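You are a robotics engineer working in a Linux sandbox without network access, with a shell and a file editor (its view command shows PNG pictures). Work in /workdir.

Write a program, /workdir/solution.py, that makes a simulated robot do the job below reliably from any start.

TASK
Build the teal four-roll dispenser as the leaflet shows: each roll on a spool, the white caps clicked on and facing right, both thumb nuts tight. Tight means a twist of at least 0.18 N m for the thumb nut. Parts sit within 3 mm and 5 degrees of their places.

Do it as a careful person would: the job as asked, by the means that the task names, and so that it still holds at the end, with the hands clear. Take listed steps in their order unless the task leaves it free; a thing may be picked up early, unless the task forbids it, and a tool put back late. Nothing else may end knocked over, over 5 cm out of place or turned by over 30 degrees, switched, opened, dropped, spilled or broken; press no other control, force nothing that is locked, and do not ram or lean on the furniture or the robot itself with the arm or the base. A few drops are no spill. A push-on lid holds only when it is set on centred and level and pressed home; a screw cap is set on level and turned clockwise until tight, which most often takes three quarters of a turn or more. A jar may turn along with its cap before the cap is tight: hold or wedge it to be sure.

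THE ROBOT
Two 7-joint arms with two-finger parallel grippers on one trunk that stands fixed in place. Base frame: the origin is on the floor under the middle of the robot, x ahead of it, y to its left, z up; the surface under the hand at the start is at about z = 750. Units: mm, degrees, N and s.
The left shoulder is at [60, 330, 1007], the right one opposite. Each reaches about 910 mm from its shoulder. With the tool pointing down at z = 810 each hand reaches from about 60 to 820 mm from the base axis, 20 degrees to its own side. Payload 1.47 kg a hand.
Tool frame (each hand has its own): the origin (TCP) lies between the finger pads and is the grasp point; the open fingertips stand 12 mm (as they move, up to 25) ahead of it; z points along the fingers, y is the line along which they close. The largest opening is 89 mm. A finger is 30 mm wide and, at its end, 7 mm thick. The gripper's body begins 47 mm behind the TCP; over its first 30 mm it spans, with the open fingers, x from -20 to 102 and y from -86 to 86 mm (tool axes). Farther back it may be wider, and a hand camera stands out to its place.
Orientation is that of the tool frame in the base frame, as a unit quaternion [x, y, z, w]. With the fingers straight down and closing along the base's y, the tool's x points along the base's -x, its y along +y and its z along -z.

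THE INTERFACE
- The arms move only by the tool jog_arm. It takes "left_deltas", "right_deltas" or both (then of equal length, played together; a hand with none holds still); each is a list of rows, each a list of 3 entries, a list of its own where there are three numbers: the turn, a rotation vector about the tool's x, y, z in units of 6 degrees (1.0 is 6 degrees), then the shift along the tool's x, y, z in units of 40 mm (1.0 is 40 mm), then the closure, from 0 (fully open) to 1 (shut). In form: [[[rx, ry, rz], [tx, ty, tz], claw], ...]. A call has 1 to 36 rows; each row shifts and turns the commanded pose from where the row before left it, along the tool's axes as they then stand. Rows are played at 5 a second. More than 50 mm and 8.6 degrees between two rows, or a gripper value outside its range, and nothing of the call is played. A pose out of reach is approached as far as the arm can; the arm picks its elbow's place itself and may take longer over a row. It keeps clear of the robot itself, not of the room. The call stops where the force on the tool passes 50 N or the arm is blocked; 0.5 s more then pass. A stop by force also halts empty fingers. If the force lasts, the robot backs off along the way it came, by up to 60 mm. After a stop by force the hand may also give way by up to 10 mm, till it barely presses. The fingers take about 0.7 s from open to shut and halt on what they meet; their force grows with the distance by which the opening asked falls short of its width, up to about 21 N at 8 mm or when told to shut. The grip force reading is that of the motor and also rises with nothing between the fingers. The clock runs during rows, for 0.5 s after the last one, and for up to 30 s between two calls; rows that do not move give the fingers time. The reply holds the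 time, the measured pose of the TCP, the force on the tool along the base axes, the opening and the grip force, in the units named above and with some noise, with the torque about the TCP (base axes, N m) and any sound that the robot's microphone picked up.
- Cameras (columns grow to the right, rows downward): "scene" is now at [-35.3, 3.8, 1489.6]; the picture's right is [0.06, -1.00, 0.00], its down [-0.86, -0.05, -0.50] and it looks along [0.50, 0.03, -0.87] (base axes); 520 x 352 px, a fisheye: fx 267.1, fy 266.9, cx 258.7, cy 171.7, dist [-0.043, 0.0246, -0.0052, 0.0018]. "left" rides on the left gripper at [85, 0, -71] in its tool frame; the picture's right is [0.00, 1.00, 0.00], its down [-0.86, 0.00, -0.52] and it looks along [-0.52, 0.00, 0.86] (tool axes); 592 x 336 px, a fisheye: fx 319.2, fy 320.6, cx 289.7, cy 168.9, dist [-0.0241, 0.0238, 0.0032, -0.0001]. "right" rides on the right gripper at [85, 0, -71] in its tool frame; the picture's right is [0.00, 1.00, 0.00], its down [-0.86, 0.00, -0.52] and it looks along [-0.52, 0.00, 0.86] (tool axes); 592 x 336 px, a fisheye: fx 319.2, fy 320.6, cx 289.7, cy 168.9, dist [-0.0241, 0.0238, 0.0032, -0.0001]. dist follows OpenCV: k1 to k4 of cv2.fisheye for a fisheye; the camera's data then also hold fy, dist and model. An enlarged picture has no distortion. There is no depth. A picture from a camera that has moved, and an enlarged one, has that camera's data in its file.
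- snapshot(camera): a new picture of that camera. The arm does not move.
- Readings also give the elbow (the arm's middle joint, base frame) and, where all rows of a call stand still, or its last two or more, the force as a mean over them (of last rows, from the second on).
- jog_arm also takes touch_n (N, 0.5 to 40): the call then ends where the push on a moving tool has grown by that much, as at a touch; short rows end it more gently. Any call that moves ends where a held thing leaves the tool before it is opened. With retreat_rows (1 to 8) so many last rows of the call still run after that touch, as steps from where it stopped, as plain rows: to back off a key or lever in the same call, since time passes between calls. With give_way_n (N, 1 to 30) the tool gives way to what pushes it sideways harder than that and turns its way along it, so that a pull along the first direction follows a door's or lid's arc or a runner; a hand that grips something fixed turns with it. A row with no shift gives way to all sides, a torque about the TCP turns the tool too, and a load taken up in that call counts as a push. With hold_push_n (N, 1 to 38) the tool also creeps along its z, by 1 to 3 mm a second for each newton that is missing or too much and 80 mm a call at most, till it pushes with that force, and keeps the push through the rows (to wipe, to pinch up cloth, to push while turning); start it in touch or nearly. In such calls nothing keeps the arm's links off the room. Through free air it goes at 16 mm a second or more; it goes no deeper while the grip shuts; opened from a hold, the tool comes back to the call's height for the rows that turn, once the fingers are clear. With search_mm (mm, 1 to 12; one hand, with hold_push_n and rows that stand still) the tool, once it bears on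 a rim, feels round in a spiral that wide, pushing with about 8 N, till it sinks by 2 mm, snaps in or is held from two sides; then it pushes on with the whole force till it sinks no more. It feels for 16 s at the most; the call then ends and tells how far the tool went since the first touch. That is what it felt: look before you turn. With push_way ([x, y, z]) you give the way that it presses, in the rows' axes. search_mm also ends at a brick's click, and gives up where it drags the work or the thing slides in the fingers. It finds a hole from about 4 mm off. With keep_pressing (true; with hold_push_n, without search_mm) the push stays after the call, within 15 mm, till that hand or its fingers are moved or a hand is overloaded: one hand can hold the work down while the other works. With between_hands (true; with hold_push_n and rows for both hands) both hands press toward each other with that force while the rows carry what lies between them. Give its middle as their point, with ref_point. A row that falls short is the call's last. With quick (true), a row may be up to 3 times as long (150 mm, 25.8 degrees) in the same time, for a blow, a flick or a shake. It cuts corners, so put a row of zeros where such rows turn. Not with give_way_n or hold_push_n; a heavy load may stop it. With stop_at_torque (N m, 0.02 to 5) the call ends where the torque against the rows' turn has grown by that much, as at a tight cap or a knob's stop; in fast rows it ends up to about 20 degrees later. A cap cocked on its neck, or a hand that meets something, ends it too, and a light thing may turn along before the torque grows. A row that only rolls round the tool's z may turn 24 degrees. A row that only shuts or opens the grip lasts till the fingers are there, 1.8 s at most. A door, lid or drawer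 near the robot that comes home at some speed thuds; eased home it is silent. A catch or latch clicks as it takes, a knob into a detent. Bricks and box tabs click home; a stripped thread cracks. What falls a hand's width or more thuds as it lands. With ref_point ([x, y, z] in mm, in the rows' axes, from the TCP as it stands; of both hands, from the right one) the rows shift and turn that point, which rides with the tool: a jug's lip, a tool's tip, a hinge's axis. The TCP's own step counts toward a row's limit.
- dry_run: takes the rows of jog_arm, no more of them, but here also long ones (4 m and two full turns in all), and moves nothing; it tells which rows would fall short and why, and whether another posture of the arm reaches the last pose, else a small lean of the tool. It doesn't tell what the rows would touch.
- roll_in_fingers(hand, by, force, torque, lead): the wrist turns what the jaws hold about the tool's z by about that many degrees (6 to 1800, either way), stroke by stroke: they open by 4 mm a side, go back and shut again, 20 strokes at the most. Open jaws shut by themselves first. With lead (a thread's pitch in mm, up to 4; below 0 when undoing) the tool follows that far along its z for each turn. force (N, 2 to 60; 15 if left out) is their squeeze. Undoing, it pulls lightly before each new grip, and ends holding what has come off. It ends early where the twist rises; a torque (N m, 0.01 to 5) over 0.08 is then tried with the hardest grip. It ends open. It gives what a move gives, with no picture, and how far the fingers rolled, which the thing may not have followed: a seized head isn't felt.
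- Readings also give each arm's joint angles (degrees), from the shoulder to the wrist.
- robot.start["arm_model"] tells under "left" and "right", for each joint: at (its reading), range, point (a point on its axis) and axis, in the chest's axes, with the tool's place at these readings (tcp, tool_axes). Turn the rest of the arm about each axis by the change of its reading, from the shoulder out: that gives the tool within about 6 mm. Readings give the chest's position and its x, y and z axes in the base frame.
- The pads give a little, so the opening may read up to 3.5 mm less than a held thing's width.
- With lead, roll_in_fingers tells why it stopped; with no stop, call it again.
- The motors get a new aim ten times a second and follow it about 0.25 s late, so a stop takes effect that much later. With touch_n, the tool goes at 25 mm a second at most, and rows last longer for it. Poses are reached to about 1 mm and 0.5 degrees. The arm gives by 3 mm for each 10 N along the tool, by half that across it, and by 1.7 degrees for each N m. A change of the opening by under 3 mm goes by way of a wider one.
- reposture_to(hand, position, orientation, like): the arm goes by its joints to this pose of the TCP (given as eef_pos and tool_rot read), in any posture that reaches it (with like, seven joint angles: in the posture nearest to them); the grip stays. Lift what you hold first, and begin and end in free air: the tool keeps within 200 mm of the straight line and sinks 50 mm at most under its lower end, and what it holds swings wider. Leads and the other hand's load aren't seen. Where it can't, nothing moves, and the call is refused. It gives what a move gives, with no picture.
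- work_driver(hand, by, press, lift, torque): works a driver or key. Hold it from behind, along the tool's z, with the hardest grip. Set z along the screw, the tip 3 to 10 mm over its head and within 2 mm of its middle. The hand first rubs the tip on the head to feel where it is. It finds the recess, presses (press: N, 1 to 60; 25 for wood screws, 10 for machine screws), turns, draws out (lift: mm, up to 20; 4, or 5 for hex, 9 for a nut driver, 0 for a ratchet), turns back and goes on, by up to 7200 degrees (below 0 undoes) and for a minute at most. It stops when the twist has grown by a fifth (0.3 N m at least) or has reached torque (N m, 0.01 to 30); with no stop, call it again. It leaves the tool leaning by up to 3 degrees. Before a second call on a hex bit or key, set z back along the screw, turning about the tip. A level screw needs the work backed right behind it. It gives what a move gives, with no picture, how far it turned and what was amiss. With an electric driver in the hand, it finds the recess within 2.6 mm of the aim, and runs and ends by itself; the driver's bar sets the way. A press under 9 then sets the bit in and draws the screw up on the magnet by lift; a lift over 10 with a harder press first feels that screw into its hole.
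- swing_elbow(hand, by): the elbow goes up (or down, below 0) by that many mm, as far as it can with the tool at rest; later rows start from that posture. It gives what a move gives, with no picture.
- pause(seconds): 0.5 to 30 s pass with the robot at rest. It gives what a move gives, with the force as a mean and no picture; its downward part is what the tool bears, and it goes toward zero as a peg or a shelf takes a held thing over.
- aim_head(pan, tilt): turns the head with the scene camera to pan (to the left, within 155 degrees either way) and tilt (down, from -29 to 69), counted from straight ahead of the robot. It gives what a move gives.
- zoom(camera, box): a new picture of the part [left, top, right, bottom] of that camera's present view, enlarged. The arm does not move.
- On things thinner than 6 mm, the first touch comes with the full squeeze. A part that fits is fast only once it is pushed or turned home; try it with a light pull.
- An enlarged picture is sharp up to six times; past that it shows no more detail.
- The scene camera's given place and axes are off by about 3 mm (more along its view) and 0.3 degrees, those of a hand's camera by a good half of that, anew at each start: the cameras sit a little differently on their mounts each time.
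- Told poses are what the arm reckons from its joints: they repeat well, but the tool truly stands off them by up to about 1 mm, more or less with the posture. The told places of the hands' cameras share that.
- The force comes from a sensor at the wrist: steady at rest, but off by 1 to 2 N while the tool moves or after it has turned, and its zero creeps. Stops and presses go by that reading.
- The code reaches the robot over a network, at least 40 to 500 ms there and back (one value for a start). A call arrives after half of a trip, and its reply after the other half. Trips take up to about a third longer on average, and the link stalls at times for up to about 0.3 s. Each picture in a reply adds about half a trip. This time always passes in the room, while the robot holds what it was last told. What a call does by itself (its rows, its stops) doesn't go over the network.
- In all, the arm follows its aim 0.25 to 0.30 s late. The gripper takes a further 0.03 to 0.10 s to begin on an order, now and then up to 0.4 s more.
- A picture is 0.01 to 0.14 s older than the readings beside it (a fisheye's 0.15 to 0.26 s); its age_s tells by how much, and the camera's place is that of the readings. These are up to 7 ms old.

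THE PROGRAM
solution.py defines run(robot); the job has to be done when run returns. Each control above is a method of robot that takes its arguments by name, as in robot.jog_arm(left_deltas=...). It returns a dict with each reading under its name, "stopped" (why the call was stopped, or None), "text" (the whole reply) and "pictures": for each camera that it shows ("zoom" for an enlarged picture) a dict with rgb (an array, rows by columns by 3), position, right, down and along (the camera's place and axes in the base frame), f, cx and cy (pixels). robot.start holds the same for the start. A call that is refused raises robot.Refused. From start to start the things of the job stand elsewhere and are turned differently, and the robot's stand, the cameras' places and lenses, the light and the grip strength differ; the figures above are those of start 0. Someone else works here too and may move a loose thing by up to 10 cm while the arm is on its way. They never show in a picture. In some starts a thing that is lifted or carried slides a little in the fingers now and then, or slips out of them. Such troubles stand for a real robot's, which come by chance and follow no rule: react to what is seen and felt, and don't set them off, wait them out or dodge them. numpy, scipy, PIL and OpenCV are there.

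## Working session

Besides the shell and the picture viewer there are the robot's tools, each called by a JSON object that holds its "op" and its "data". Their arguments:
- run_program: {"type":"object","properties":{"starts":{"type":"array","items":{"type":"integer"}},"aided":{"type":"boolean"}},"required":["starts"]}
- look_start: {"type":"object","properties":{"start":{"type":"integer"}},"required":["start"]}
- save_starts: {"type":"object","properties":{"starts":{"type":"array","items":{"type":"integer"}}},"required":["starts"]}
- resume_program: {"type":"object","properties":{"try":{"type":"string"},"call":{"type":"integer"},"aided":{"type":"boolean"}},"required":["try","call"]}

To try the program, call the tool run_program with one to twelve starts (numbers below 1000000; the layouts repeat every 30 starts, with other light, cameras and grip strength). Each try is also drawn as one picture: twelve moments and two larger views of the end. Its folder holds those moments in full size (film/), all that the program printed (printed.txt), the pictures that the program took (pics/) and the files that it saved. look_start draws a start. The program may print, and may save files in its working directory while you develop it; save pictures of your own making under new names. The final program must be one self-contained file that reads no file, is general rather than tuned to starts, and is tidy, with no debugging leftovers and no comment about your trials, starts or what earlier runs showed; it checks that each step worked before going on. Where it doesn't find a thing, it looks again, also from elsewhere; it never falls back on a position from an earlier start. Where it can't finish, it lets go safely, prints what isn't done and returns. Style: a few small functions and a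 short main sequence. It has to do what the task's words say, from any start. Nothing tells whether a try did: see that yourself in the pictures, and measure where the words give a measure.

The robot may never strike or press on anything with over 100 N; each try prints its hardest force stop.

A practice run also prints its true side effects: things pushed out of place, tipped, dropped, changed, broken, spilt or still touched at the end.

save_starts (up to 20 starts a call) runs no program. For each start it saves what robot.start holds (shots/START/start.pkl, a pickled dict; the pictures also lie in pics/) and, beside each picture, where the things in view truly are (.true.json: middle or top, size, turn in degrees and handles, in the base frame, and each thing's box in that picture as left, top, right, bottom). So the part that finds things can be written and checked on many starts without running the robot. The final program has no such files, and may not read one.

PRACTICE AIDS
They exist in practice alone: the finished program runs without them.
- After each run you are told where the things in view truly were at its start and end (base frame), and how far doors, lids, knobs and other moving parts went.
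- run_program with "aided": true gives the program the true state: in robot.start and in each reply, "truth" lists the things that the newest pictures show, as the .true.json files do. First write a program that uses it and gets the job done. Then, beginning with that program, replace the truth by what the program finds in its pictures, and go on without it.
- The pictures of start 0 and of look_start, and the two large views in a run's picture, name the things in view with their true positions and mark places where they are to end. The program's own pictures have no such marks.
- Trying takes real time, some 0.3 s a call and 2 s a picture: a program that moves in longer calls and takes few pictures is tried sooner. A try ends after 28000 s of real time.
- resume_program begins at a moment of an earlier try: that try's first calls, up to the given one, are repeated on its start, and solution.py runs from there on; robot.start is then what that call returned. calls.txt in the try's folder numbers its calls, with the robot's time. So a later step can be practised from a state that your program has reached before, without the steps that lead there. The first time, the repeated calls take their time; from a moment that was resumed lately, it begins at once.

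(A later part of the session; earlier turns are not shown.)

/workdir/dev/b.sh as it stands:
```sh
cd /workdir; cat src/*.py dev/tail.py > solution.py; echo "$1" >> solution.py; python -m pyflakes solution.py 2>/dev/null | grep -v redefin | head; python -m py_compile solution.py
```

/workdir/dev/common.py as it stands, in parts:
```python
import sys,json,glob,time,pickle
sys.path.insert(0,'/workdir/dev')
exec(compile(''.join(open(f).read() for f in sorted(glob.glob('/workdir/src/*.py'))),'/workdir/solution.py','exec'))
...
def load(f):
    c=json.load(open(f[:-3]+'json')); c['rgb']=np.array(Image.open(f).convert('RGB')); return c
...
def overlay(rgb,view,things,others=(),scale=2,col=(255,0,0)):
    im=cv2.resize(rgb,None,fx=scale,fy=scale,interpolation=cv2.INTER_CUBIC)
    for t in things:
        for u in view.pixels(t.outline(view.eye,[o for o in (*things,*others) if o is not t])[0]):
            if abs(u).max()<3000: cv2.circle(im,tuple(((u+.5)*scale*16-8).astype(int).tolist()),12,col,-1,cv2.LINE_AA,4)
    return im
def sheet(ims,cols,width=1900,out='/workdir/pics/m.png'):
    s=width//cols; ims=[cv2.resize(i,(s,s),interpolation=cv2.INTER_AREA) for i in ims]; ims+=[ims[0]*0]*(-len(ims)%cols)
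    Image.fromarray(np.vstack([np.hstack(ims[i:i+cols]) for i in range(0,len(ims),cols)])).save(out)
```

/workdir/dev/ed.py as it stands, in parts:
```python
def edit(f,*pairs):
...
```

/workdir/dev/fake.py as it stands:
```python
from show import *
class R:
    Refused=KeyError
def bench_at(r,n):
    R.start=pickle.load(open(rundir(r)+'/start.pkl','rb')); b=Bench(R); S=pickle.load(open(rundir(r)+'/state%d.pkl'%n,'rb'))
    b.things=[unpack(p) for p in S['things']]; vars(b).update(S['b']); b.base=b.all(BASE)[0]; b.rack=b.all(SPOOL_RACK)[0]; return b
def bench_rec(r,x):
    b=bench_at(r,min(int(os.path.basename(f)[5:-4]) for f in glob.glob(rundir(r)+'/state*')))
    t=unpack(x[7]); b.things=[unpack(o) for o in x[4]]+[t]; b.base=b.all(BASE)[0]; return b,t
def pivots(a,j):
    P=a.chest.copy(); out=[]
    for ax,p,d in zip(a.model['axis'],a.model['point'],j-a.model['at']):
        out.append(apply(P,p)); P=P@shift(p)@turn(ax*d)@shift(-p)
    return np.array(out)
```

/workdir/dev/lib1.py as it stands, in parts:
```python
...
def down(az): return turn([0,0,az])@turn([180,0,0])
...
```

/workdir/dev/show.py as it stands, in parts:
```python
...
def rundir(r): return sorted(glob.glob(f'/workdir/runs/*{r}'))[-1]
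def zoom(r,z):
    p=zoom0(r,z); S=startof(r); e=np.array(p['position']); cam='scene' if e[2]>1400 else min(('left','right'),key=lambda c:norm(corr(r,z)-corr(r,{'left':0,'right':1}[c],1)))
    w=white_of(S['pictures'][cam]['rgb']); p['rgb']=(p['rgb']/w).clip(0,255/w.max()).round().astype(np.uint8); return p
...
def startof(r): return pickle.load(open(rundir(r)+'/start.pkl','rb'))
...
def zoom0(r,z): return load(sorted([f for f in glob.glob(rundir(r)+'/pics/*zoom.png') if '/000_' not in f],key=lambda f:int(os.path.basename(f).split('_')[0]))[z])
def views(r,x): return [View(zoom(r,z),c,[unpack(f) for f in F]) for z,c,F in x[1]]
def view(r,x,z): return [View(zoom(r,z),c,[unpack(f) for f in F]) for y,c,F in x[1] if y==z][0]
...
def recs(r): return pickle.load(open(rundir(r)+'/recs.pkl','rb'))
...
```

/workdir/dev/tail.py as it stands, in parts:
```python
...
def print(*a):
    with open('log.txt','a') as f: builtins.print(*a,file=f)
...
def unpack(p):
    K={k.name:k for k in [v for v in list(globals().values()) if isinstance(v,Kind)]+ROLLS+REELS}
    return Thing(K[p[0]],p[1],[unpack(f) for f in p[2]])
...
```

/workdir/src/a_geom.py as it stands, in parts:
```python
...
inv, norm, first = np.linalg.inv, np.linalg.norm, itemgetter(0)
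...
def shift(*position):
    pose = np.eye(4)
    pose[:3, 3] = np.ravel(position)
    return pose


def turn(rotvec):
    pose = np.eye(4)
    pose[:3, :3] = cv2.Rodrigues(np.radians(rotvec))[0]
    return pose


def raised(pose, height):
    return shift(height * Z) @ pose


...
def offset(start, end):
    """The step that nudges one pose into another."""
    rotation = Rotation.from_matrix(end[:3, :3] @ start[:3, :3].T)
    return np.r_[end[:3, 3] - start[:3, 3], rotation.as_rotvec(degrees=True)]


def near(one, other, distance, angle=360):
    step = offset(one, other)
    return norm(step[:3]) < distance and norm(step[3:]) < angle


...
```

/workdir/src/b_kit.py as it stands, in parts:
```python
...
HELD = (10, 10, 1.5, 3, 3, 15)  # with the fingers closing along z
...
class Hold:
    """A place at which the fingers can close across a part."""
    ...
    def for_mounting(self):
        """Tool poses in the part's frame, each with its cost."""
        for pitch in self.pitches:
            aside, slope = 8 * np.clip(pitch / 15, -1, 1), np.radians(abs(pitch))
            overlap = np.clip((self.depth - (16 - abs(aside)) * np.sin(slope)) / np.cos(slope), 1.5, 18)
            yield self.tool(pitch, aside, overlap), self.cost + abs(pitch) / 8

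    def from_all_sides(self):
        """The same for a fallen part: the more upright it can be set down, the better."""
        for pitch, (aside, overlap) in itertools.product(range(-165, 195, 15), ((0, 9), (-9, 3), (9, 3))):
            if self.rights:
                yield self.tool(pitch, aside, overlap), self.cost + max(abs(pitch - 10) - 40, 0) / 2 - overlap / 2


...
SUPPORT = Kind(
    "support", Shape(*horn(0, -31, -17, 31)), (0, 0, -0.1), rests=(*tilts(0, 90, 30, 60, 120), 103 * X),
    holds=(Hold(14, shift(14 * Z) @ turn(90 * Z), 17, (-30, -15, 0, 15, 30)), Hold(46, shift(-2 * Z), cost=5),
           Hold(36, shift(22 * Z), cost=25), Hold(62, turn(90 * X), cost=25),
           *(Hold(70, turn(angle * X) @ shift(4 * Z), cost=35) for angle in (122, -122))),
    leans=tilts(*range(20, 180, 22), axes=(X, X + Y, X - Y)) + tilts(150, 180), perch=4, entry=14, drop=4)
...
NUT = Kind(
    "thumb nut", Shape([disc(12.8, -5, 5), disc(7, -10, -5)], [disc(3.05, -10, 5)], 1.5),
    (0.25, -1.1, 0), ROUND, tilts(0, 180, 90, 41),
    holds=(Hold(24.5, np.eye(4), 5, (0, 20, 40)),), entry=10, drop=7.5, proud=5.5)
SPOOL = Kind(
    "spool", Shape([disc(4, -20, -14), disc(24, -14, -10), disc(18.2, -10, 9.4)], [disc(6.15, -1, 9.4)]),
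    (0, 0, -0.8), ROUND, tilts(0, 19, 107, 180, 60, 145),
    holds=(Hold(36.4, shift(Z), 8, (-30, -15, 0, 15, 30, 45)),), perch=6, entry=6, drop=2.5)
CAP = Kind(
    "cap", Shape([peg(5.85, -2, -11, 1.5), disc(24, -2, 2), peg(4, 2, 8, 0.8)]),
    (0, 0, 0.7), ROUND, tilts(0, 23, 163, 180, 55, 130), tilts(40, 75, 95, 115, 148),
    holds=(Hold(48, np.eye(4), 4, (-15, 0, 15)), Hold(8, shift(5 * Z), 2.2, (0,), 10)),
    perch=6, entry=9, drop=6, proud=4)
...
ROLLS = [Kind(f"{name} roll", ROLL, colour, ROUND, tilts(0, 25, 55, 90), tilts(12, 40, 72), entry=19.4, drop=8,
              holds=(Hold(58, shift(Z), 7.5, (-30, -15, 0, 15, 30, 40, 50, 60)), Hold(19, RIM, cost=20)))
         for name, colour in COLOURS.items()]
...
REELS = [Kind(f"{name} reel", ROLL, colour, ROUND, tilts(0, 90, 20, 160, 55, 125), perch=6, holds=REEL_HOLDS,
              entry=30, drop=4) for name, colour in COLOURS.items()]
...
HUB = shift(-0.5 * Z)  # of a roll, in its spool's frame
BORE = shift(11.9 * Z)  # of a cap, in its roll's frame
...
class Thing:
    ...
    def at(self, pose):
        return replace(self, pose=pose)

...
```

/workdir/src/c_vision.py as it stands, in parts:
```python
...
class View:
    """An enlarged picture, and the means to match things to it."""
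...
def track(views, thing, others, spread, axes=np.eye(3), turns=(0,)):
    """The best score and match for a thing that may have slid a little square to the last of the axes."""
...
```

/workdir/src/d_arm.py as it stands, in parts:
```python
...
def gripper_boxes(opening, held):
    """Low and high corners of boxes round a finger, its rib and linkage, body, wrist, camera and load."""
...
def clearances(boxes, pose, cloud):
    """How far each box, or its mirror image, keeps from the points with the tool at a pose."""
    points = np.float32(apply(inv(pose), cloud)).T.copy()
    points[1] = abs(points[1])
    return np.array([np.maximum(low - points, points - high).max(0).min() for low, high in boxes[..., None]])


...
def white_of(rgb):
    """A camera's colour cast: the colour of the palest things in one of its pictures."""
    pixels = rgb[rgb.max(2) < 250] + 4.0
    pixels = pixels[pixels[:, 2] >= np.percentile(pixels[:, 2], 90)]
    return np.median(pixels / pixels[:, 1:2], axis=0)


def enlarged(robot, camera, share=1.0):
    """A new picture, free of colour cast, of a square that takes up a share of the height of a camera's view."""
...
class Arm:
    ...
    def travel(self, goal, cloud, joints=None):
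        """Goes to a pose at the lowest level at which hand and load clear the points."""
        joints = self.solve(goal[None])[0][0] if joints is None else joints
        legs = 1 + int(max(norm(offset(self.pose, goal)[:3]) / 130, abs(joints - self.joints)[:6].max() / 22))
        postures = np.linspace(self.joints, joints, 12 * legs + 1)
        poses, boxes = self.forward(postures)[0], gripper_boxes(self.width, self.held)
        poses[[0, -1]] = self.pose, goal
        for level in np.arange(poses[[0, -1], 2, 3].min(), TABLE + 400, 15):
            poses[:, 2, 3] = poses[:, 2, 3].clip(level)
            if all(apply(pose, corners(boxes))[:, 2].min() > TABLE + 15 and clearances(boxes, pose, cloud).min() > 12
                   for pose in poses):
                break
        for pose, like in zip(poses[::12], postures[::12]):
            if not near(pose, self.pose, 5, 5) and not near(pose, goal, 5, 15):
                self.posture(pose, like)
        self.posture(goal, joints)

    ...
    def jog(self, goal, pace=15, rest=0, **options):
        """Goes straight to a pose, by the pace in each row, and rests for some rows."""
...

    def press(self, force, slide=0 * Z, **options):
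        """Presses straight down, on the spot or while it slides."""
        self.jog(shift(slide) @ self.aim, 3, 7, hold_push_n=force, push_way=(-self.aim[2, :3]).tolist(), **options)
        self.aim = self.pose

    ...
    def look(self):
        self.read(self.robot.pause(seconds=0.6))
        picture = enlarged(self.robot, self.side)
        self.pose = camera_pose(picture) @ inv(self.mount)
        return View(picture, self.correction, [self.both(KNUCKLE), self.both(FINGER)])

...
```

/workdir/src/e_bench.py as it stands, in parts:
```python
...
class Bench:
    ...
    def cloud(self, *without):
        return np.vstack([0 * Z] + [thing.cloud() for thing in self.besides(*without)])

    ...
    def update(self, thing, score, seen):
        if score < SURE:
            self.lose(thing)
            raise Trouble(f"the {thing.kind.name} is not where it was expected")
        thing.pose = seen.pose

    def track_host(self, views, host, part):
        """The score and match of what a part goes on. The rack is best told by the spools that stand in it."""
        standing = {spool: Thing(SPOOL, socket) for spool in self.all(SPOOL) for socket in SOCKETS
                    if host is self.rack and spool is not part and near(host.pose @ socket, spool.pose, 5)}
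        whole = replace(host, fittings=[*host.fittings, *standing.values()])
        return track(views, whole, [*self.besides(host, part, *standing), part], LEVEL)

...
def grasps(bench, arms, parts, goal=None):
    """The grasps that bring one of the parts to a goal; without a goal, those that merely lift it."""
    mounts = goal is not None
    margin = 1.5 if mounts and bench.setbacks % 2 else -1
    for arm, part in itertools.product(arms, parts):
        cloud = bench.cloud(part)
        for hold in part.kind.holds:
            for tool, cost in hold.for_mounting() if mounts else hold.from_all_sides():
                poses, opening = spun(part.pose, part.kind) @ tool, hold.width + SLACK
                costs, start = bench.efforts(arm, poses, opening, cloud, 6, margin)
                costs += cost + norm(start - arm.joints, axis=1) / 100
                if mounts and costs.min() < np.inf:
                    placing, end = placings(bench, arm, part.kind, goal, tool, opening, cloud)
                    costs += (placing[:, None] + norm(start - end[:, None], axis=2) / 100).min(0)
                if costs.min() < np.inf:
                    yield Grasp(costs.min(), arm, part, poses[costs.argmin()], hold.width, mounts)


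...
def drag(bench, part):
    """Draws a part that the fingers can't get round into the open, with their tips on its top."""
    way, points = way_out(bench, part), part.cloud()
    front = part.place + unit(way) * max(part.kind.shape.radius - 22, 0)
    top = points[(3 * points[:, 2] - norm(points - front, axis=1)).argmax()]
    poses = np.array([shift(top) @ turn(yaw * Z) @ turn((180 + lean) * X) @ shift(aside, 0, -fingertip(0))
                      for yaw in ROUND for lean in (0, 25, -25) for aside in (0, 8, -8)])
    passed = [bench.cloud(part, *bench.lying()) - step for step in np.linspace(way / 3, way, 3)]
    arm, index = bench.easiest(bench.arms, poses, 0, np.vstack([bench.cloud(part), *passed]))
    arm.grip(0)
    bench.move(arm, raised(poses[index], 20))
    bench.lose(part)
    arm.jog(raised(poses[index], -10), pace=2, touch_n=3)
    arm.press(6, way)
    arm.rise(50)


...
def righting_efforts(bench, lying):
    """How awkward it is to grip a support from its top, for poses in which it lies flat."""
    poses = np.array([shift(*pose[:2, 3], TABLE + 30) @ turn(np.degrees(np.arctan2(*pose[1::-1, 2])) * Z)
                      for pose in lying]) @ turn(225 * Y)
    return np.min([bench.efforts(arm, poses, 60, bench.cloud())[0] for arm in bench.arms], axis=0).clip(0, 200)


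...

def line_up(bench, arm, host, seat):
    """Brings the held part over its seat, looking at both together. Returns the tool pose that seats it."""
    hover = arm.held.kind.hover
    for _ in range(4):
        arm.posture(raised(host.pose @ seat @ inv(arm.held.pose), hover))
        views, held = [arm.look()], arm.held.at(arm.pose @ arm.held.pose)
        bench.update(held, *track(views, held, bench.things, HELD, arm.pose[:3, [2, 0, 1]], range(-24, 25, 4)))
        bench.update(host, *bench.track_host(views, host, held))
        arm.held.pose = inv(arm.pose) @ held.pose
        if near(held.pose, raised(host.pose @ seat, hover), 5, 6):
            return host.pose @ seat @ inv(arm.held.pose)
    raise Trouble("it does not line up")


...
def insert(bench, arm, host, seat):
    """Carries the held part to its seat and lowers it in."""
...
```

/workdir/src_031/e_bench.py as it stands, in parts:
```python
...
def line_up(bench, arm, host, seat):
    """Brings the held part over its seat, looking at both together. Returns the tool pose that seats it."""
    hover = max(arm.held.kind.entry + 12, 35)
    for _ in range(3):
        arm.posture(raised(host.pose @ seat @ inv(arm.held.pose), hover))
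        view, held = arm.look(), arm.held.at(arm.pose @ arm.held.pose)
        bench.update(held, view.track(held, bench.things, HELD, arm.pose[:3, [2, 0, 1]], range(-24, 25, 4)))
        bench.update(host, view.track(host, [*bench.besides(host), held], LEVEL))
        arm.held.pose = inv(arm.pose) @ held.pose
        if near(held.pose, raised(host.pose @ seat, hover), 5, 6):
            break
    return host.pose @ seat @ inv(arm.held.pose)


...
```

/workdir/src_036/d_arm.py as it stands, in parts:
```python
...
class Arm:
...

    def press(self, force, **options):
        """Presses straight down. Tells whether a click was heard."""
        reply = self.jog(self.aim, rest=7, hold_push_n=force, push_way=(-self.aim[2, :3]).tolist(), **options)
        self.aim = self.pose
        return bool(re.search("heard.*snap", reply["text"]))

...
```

```bash
cd /workdir && cat > /tmp/e.py <<'EOF'
import sys; sys.path.insert(0,'/workdir/dev')
from ed import edit
edit('src/d_arm.py',
'''    def press(self, force, slide=0 * Z, **options):
        """Presses straight down, on the spot or while it slides."""
        self.jog(shift(slide) @ self.aim, 3, 7, hold_push_n=force, push_way=(-self.aim[2, :3]).tolist(), **options)
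''','''    def press(self, force, **options):
        """Presses straight down."""
        self.jog(self.aim, rest=7, hold_push_n=force, push_way=(-self.aim[2, :3]).tolist(), **options)
''')
edit('src/e_bench.py',
'''    arm.press(6, way)
''','''    arm.press(3)
    arm.jog(raised(arm.aim, -2.2))  # the arm's give keeps up a light push
    arm.jog(shift(way) @ arm.aim, pace=4, touch_n=8)
''',
'''        cloud = bench.cloud(part)
        for hold in part.kind.holds:
            for tool, cost in hold.for_mounting() if mounts else hold.from_all_sides():
''','''        cloud, own = bench.cloud(part), part.at(np.eye(4)).cloud()
        for hold in part.kind.holds:
            for tool, cost in hold.for_mounting() if mounts else hold.from_all_sides():
                if not mounts and clearances(gripper_boxes(hold.width + 7, None), tool, own)[0] < 0:
                    continue  # the fingers would close on a wider place
''')
edit('src/b_kit.py',
"    holds=(Hold(36.4, shift(Z), 8, (-30, -15, 0, 15, 30, 45)),), perch=6, entry=6, drop=2.5)",
"    holds=(Hold(36.4, shift(Z), 8, (-30, -15, 0, 15, 30, 45)), Hold(48, shift(-12 * Z), cost=15)),\n    perch=6, entry=6, drop=2.5)")
EOF
python /tmp/e.py; sh dev/b.sh ""
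cat > /tmp/t.py <<'EOF'
import sys; sys.path.insert(0,'/workdir/dev')
from fake import *
for t in [Thing(k) for k in (SUPPORT,NUT,SPOOL,CAP,ROLLS[0])]+[Thing(REELS[0],np.eye(4),[Thing(SPOOL,inv(HUB)),Thing(CAP,BORE)])]:
    for h in t.kind.holds:
        c=np.array([clearances(gripper_boxes(h.width+7,None),tool,t.cloud())[0]<0 for tool,_ in h.from_all_sides()]).reshape(-1,3)
        print(t.kind.name,h.width,''.join(map(str,c.sum(1))))
EOF
timeout 100 python /tmp/t.py
grep -B12 -A3 -m1 "does not line up" runs/054_start1017/log.txt | cut -c1-130
grep -A400 -m1 "DROP support" runs/054_start1022/log.txt | sed '/STEP tear/q' | grep -E "SEEK|touch_n=4|^support|STEP|DROP" | cut -c1-110 | head -60
```

```text
support 14 000000000000000000000000
support 46 000000000000000000000000
support 36 322100000000000000012233
support 62 000000000000000000000000
support 70 333332222110112222333333
support 70 333332221110111222333333
thumb nut 24.5 000000000000000000000000
spool 36.4 333322222110112222233333
spool 48 000000000000000000000000
cap 48 000000000000000000000000
cap 8 333333322223222233333333
orange roll 58 000000000000000000000000
orange roll 19 000000000000000000000000
orange reel 58 000000000000000000000000
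orange reel 27.4 332211110000000111122333
orange reel 58 
orange reel 58 
c107 z16   see support 0.83 [ 762.6 -121.3  785. ] t0.0 moved [-0.2 -0.2 -0. ] ERR [ 0.6  0.7 -0. ] t0
c107 z16   plan 27.5 right support [ 762.6 -121.3  806.9] z [-0. -0. -1.] cam [ 0.  1. -0.] w 14 
c109 z16    jog_ touch_n=8 [ 762.1 -121.4  806.7] F [-0.2 -0.1 -0.2] w 26.0
c111 z16    jog_ touch_n=6 [ 760.8 -121.2  831.6] F [-0.1  0.  -0.3] w 13.9
c120 z17   see support 0.69 [ 494.2 -108.5  816.6] t24.5 moved [ 0.7 -1.5 -5.3] ERR [ 1.2 -0.5  9.6] t1
c120 z17   see base 0.84 [ 536.  -107.4  749.9] t0.2 moved [0.1 0.3 0.2] 
c123 z18   see support 0.79 [ 493.8 -112.5  823. ] t11.2 moved [-0.  -6.3  2. ] ERR [ 1.8 -2.5 11. ] t23
c123 z18   see base 0.80 [ 535.9 -107.4  749.5] t0.3 moved [-0.1  0.1 -0.4] 
c126 z19   see support 0.70 [493.3 -94.  810. ] t1.5 moved [ -0.2  12.3 -10.7] ERR [ 1.3 12.   1. ] t34
c126 z19   see base 0.77 [ 535.7 -107.1  749.3] t0.3 moved [-0.2  0.3 -0.2] 
c129 z20   see support 0.67 [ 492.8 -116.   817.4] t7.6 moved [ -0.2 -10.3  -3.4] ERR [ 1.8  2.  -2.6] t32
c129 z20   see base 0.79 [ 535.7 -106.8  749.4] t0.3 moved [0.  0.2 0.1] 
support 3: it does not line up
c135 z20    jog_ touch_n=4 [755.3 -99.5 834.6] F [ 0.3  0.  -0.3] w 13.9
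c154 z23 SEEK support 0.68 [ 764 -136  792] t0 
c154 z23   plan 28.7 right support [ 764.1 -135.7  814.1] z [-0. -0. -1.] cam [-0.2 -1.   0. ] w 14 
c46 z8 DROP support [ 613.8 -109.9  869.4]
support 1: it does not line up
c65 z12    jog_ touch_n=4 [722.7 -80.9 835.5] F [ 0.2 -0.2  0.8] w 14.4 row 4: touch
c83 z15 SEEK support 0.81 [ 718 -150  768] t92 
support 1: it slipped out of the fingers
c141 z23 SEEK support 0.76 [640  82 756] t89 
support 1: it slipped out of the fingers
c176 z27 SEEK support 0.76 [399 -79 756] t90 
support 1: the fingers met something on their way down
c209 z31 SEEK support 0.73 [390 -50 756] t90 
c225 z32    jog_ touch_n=4 [375.7  91.3 783.4] F [ 0.1  0.1 -0.3] w 62.0
support 1: the support had to be set down first
c244 z35 SEEK support 0.81 [362  84 756] t89 
c258 z36    jog_ touch_n=4 [360.7  93.4 795.1] F [-0.3  0.   0.5] w 50.1 row 8: touch
support 1: the support had to be set down first
c277 z39 SEEK support 0.73 [370  96 765] t95 
c303 z41    jog_ touch_n=4 [ 578.7 -104.6  813. ] F [0.3 0.5 0.2] w 14.0 row 17: touch
c307 z42 STEP support 2 t=815 cpu=401
c344 z46    jog_ touch_n=4 [724.  -59.8 800.3] F [0.2 0.1 0.3] w 62.0 row 8: touch
support 2: the support had to be set down first
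c364 z49 SEEK support 0.76 [750 -53 757] t92 
support 2: it found no way there; nothing moved
c388 z50    jog_ touch_n=4 [362.4 -47.4 782. ] F [-0.1  0.   0.2] w 36.8 row 9: touch
c406 z53 SEEK support 0.73 [390 -50 755] t92 
c425 z54    jog_ touch_n=4 [361.4  69.3 808.4] F [ 0.   0.  -0.3] w 38.7
support 2: the support had to be set down first
c441 z57 SEEK support 0.72 [361  87 781] t0 
c461 z59    jog_ touch_n=4 [ 536.1 -110.2  822.5] F [0.  0.1 0.3] w 14.0 row 11: touch
c467 z60 STEP support 3 t=1225 cpu=563
support 3: the fingers met something on their way down
c510 z67 SEEK support 0.76 [750 -53 757] t91 
support 3: the fingers met something on their way down
c539 z71 SEEK support 0.79 [751 -54 757] t90 
support 3: the support had to be drawn into the open first
c598 z76 SEEK support 0.84 [728 -44 759] t92 
c621 z77    jog_ touch_n=4 [412.6 -86.5 807.2] F [-1.1 -0.4  0.4] w 51.2 row 3: touch
support 3: the support had to be set down first
c640 z80 SEEK support 0.74 [399 -87 756] t89 
c656 z81    jog_ touch_n=4 [412.2 -86.5 793.6] F [-0.3 -0.3  0.1] w 50.4 row 8: touch
support 3: the support had to be set down first
c678 z84 SEEK support 0.75 [411 -87 766] t109 
c696 z85    jog_ touch_n=4 [407.1 -86.4 788.2] F [-0.2  0.  -0.6] w 50.1 row 8: touch
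support 3: the support had to be set down first
c716 z88 SEEK support 0.71 [400 -88 756] t90 
c731 z89    jog_ touch_n=4 [416.9 -86.3 796.7] F [0.1 0.3 0.2] w 50.4 row 5: touch
support 3: the support had to be set down first
c752 z92 SEEK support 0.77 [411 -87 766] t108 
c769 z93    jog_ touch_n=4 [412.8 -86.5 794.1] F [ 0.  -0.1  0.3] w 50.4 row 8: touch
support 3: the support had to be set down first
c790 z96 SEEK support 0.79 [411 -87 765] t108 
c809 z97    jog_ touch_n=4 [413.8 -86.7 794.9] F [-0.5  0.1  0.6] w 50.4 row 7: touch
support 3: the support had to be set down first
c829 z100 SEEK support 0.82 [410 -86 767] t110 
c846 z101    jog_ touch_n=4 [411.6 -87.  805. ] F [-2.7  0.6  2.3] w 50.1 row 4: touch
support 3: the support had to be set down first
c864 z104 SEEK support 0.73 [400 -86 755] t91 
c881 z105    jog_ touch_n=4 [375.3 -80.6 784.1] F [ 0.3 -0.2  0.4] w 49.7 row 9: touch
support 3: the support had to be set down first
c902 z108 SEEK support 0.66 [387 -67 786] t1 ERR [ 2.1 -3.2  5.2] t0
c924 z111    jog_ touch_n=4 [ 493.6 -110.9  828.6] F [0.1 0.3 0.2] w 14.0 row 10: touch
```

```bash
cd /workdir && sed -n '119,121p' runs/054_start1017/calls.txt; grep -A7 -m1 "DROP support" runs/054_start1022/log.txt | cut -c1-130; sed -n '/^c640/,/^c752/p' runs/054_start1022/log.txt | cut -c1-140
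cat src/*.py > solution.py; cat >> solution.py <<'EOF'
def run(robot):
    robot.zoom(camera="scene", box=[207, 123, 312, 228])
EOF
```

```text
119 220.6 s pause
120 220.7 s zoom
121 223.3 s reposture_to
c46 z8 DROP support [ 613.8 -109.9  869.4]
c49 z8    repo [ 580.2 -109.4  848.1] F [1.1 0.5 5.4] w 14.4 SHORT of [ 578.6 -110.6  844.2]
c51 z9   see support 0.67 [ 581.5 -108.   819.6] t25.9 moved [ 1.   1.7 -6. ] ERR [-0.5  2.  18.6] t5
c51 z9   see base 0.85 [ 535.5 -108.7  749.6] t0.1 moved [-0.1  2.1 -0.2] 
c54 z10   see support 0.63 [ 579.  -120.6  826.2] t6.4 moved [  0.1 -12.    5.1] ERR [ 1.  -1.6 21.2] t25
c54 z10   see base 0.81 [ 535.6 -108.2  749.4] t0.0 moved [ 0.1  0.6 -0.3] 
c57 z11   see support 0.67 [ 578.8 -114.5  815.1] t2.4 moved [-0.2 -6.1 -5.6] ERR [ 0.8 -5.5 15.1] t31
c57 z11   see base 0.71 [ 535.5 -107.9  749.2] t0.1 moved [-0.1  0.2 -0.2] 
c640 z80 SEEK support 0.74 [399 -87 756] t89 
c640 z80   plan 40.1 left support [404.4 -86.6 778. ] z [ 0.2 -0.  -1. ] cam [-1.   0.  -0.2] w 46 RESCUE
c648 z81   see support 0.78 [397.5 -85.6 755.9] t90.3 moved [-1.1  1.  -0.3] ERR [-0.5 -0.6 -1.1] t90
c648 z81   plan 44.6 left support [402.9 -86.1 777.8] z [ 0.3  0.  -1. ] cam [-1.   0.  -0.3] w 46 RESCUE
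c650 z81    jog_ touch_n=8 [402.4 -86.  777.6] F [0.  0.2 0. ] w 57.6
c652 z81    jog_ touch_n=6 [402.8 -86.1 803.2] F [ 0.  -0.2 -0.7] w 50.1
c656 z81    jog_ touch_n=4 [412.2 -86.5 793.6] F [-0.3 -0.3  0.1] w 50.4 row 8: touch
support 3: the support had to be set down first
c678 z84 SEEK support 0.75 [411 -87 766] t109 
c678 z84   plan 31.6 left support [408.9 -86.6 788.8] z [ 0.6 -0.  -0.8] cam [-0.8  0.  -0.6] w 46 RESCUE
c688 z85   see support 0.78 [410.  -86.2 766.3] t109.4 moved [-0.8  0.8 -0.1] ERR [-1.  -0.2 -0.7] t110
c688 z85   plan 33.6 left support [403.9 -86.1 778.7] z [ 0.6 -0.  -0.8] cam [-0.8  0.  -0.6] w 46 RESCUE
c690 z85    jog_ touch_n=8 [404.  -86.4 779. ] F [-0.2  0.   0.1] w 58.0
c692 z85    jog_ touch_n=6 [403.8 -86.2 803.7] F [-0.1  0.2 -0.6] w 50.1
c696 z85    jog_ touch_n=4 [407.1 -86.4 788.2] F [-0.2  0.  -0.6] w 50.1 row 8: touch
support 3: the support had to be set down first
c716 z88 SEEK support 0.71 [400 -88 756] t90 
c716 z88   plan 39.5 left support [405.3 -86.9 777.5] z [ 0.3 -0.  -1. ] cam [-1.  -0.  -0.3] w 46 RESCUE
c723 z89   see support 0.76 [399.6 -87.4 756. ] t90.4 moved [-0.3  0.4  0.3] ERR [-0.4 -0.4 -1. ] t90
c723 z89   plan 34.2 left support [405.  -87.3 777.9] z [ 0.3  0.  -1. ] cam [-1.  -0.  -0.3] w 46 RESCUE
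c725 z89    jog_ touch_n=8 [404.9 -86.9 777.6] F [0.1 0.1 0.1] w 58.0
c727 z89    jog_ touch_n=6 [404.6 -87.1 803.1] F [-0.2 -0.1 -0.7] w 50.1
c731 z89    jog_ touch_n=4 [416.9 -86.3 796.7] F [0.1 0.3 0.2] w 50.4 row 5: touch
support 3: the support had to be set down first
c752 z92 SEEK support 0.77 [411 -87 766] t108 
```

{"op": "resume_program", "data": {"try": "054_start1017", "call": 120, "aided": true}}

```text
start 1017: the program ran to its end; ended at 221 s after 1 calls; force stops 0; side effects: disp frame0 is still touched; picture: runs/055_start1017/film.png
truly, at the start (base frame, mm): reel support middle [762.0, -122.0, 785.0], turned 180.0 degrees; reel support middle [720.0, -122.0, 785.0], turned 180.0 degrees; reel support middle [678.0, -122.0, 785.0], turned 180.0 degrees; tape spool middle [640.0, 133.0, 771.0], turned 180.0 degrees; orange tape roll middle [693.0, -29.0, 759.0], turned 165.0 degrees; tape spool middle [570.0, 133.0, 771.0], turned -180.0 degrees; green tape roll middle [335.0, 134.0, 759.0], turned 128.0 degrees; tape spool middle [500.0, 133.0, 771.0], turned -180.0 degrees; cream tape roll middle [750.0, 114.0, 759.0], turned -112.0 degrees; tape spool middle [430.0, 133.0, 771.0], turned -180.0 degrees; blue tape roll middle [804.0, -35.0, 759.0], turned 145.0 degrees; tear plate middle [533.0, 61.0, 764.0], turned -175.0 degrees; spool cap middle [323.0, 43.0, 765.0], turned -180.0 degrees; spool cap middle [323.0, -27.0, 765.0], turned 180.0 degrees; spool cap middle [323.0, -97.0, 765.0], turned 180.0 degrees; spool cap middle [323.0, -167.0, 765.0], turned -180.0 degrees
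truly, at the end (base frame, mm): reel support middle [493.0, -108.0, 807.0], turned 180.0 degrees; reel support middle [578.0, -109.0, 787.0], turned 180.0 degrees; reel support middle [535.0, -109.0, 787.0], turned 180.0 degrees; tape spool middle [640.0, 133.0, 771.0], turned 180.0 degrees; orange tape roll middle [693.0, -29.0, 759.0], turned 165.0 degrees; tape spool middle [570.0, 133.0, 771.0], turned -180.0 degrees; green tape roll middle [335.0, 134.0, 759.0], turned 128.0 degrees; tape spool middle [500.0, 133.0, 771.0], turned -180.0 degrees; cream tape roll middle [750.0, 114.0, 759.0], turned -112.0 degrees; tape spool middle [430.0, 133.0, 771.0], turned -180.0 degrees; blue tape roll middle [804.0, -35.0, 759.0], turned 145.0 degrees; tear plate middle [533.0, 61.0, 764.0], turned -175.0 degrees; spool cap middle [323.0, 43.0, 765.0], turned -180.0 degrees; spool cap middle [323.0, -27.0, 765.0], turned 180.0 degrees; spool cap middle [323.0, -97.0, 765.0], turned 180.0 degrees; spool cap middle [323.0, -167.0, 765.0], turned -180.0 degrees
```

```bash
cd /workdir && ls runs/055_start1017/pics; sh dev/b.sh ""; cat > /tmp/t.py <<'EOF'
import sys; sys.path.insert(0,'/workdir/dev')
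from fake import *
r='054_start1017'; x=[x for x in recs(r) if x[0]==17][0]; hand=views(r,x)[0]; held=unpack(x[3]); O=[unpack(o) for o in x[4]]
p=zoom0('055_start1017',0); w=white_of(startof(r)['pictures']['scene']['rgb']); p['rgb']=(p['rgb']/w).clip(0,255/w.max()).round().astype(np.uint8)
S=pickle.load(open(sorted(glob.glob(rundir(r)+'/state*'))[0],'rb')); head=View(p,S['b']['correction'],hand.foreground)
for V in ([hand],[head],[head,hand]):
    s,t=track(V,held,O,*x[5]); print('%.2f'%s,offset(held.pose,t.pose))
sheet([overlay(p['rgb'],head,[t]),overlay(zoom(r,17)['rgb'],hand,[t])],2,1200)
EOF
timeout 100 python /tmp/t.py
```

```text
147_zoom.json
147_zoom.png
148_zoom.json
148_zoom.png
0.69 [ 0.66 -1.48 -5.31 24.28 -2.66  1.52]
0.77 [  0.04  -1.82 -16.86  20.57  -2.3    1.29]
0.64 [ -0.06  -3.66 -16.83  23.52  -0.99   0.13]
```

View /workdir/pics/m.png

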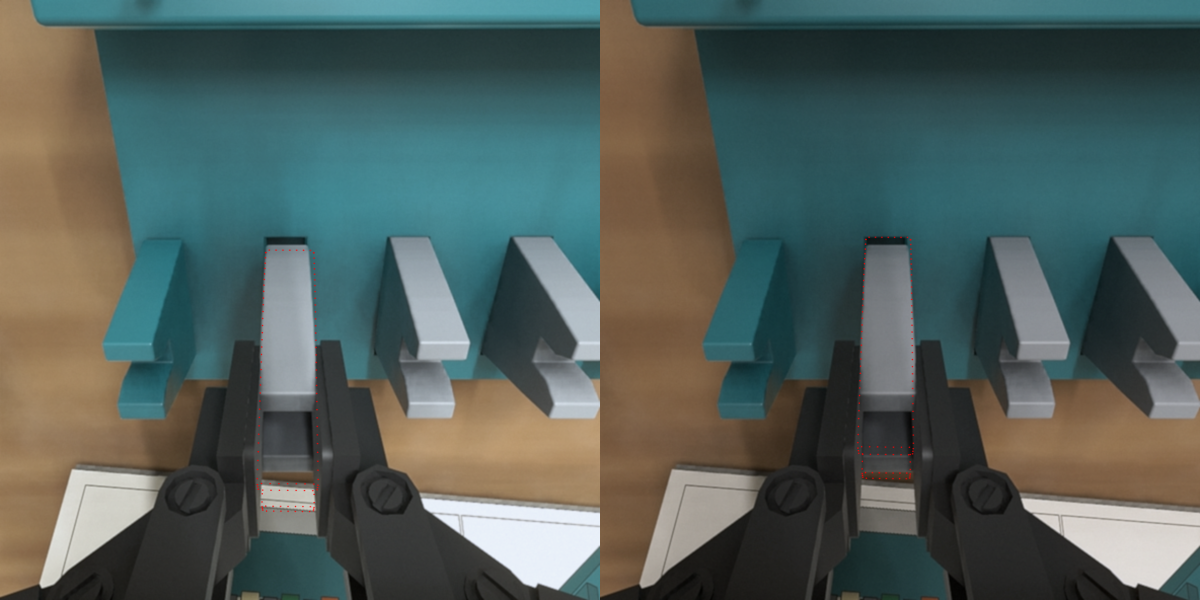

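```bash
cd /workdir && sed -i "s/zoom0('055_start1017',0)/zoom0('055_start1017',1)/" /tmp/t.py && timeout 100 python /tmp/t.py; for f in runs/03[4-9]*/log.txt runs/04*/log.txt runs/05*/log.txt; do awk -v f=$f '/DROP/{d=1} /touch_n=6/{h=1;d=0} /slipped|tipped|set down/{h=0} /  see /{ if(h&&!d){ s=substr($0,index($0,"moved [")+7); gsub(/[\[\]]/," ",s); split(s,a," "); if (a[1]^2+a[2]^2+a[3]^2>12) print substr(f,6,14),$0}; h=0}' $f; done | cut -c1-140 | sed 's/  */ /g' | head -30
```

```text
0.69 [ 0.66 -1.48 -5.31 24.28 -2.66  1.52]
0.68 [  0.08  -0.74 -14.04   1.03   0.19   0.31]
0.73 [ -0.18  -0.57 -15.25   0.63  -0.17  -0.32]
042_start5/log c82 z13 see support 0.69 [ 533.5 -110.3 812.5] t0.7 moved [-0.6 -0.2 -9.8] ERR [-1.5 -1.3 -1.5] t1
043_start16/lo c186 z25 see support 0.80 [ 534.5 -158. 812.4] t0.8 moved [ 0. -1.3 -8.8] ERR [-0.5 -0. -0.6] t1
043_start16/lo c545 z73 see orange roll 0.76 [641.5 84.7 800.9] t0.8 moved [ 0. 0.1 -9. ] ERR [ 0.5 0.7 -0.1] t179
043_start23/lo c570 z75 see orange roll 0.80 [640.9 134.1 806.5] t0.3 moved [-1.1 0. -3.4] ERR [ 0.9 2.1 -0.5] t1
043_start23/lo c876 z114 see cream roll 0.87 [571.4 132.2 803.5] t1.9 moved [-0.6 0. -6.8] ERR [-0.6 0.2 0.5] t178
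043_start24/lo c337 z46 see tear plate 0.67 [536.2 -9. 838.7] t0.5 moved [ 0.5 -0.1 -4.2] ERR [ 0.2 0. -1.3] t1
043_start24/lo c1035 z138 see cream reel 0.64 [ 512.1 -111.9 858.7] t90.2 moved [ 0.6 -0.1 9.9] ERR [ 0.1 -0.9 0.7] t89
045_start1018/ c117 z17 see support 0.81 [ 492.6 -111.1 813. ] t0.7 moved [-0.2 -1.2 -8.2] ERR [-0.4 -2.1 -2. ] t0
046_start1008/ c124 z18 see support 0.78 [ 493.5 -159.5 811.8] t1.8 moved [ 0.2 -1.9 -9.6] ERR [-0.5 -0.5 -1.2] t1
046_start1008/ c251 z36 see thumb nut 0.87 [464. -59.9 856.5] t1.8 moved [-1.7 -0.4 3.1] 
054_start1012/ c166 z21 see support 0.84 [ 491.6 -105.7 819. ] t0.4 moved [-0. 3.4 -1.8] ERR [-0.4 1.3 -2. ] t0
054_start1014/ c118 z17 see support 0.73 [ 491.4 -110.9 813.5] t1.5 moved [-0.3 -0.3 -7.6] ERR [-0.6 -0.9 -0.5] t0
054_start1017/ c120 z17 see support 0.69 [ 494.2 -108.5 816.6] t24.5 moved [ 0.7 -1.5 -5.3] ERR [ 1.2 -0.5 9.6] t1
054_start1020/ c81 z13 see support 0.84 [ 536.3 -110.8 815.2] t0.5 moved [-0.1 -0.5 -6.7] ERR [ 0.3 -1.8 0.2] t0
054_start1021/ c179 z25 see tear plate 0.74 [533.6 -9.7 842. ] t3.0 moved [-3.5 0.5 1.7] ERR [-2.4 -1.7 -0. ] t2
054_start1022/ c919 z110 see support 0.76 [ 492.9 -107.7 817. ] t0.3 moved [ 0. 4.7 -4.9] ERR [-0.1 0.3 -1. ] t0
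054_start1023/ c247 z39 see tear plate 0.70 [532.4 -10.4 838.4] t1.4 moved [-1.9 -0.1 -4. ] ERR [-3.6 -1.4 -3.6] t180
```

View /workdir/pics/m.png

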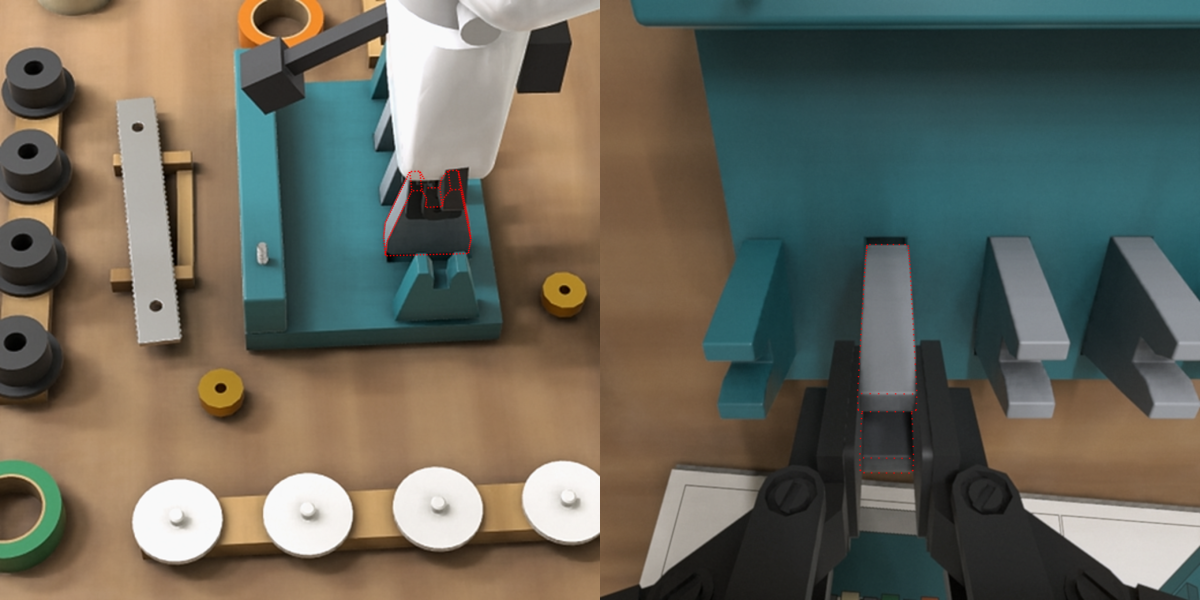

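```bash
cd /workdir && cat > /tmp/e.py <<'EOF'
import sys; sys.path.insert(0,'/workdir/dev')
from ed import edit
edit('src/e_bench.py',
'''def line_up(bench, arm, host, seat):''','''def track_held(bench, arm, view, held):
    """The score and match of a held part. The hand sees a support edge on, so the head helps where it has slid."""
    freedom = HELD, arm.pose[:3, [2, 0, 1]], range(-24, 25, 4)
    score, seen = track([view], held, bench.things, *freedom)
    if held.kind is not SUPPORT or score > 0.7 and near(seen.pose, held.pose, 3, 4):
        return score, seen
    head = View(enlarged(bench.robot, "scene", 0.3), bench.correction, view.foreground)
    return max((score - 0.2, seen), track([head, view], held, bench.things, *freedom), key=first)


def line_up(bench, arm, host, seat):''',
'''        views, held = [arm.look()], arm.held.at(arm.pose @ arm.held.pose)
        bench.update(held, *track(views, held, bench.things, HELD, arm.pose[:3, [2, 0, 1]], range(-24, 25, 4)))
        bench.update(host, *bench.track_host(views, host, held))
''','''        view, held = arm.look(), arm.held.at(arm.pose @ arm.held.pose)
        bench.update(held, *track_held(bench, arm, view, held))
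        bench.update(host, *bench.track_host([view], host, held))
''',
"                      for pose in lying]) @ turn(225 * Y)","                      for pose in lying]) @ shift(25 * X) @ turn(225 * Y)")
edit('src/d_arm.py',"clearances(boxes, pose, cloud).min() > 12","clearances(boxes, pose, cloud).min() > 16")
EOF
python /tmp/e.py; sh dev/b.sh "SKIP=('plate','nut'); STOP=5; DROPS=('spool',); TRIES=10"
```

```text
(no output)
```

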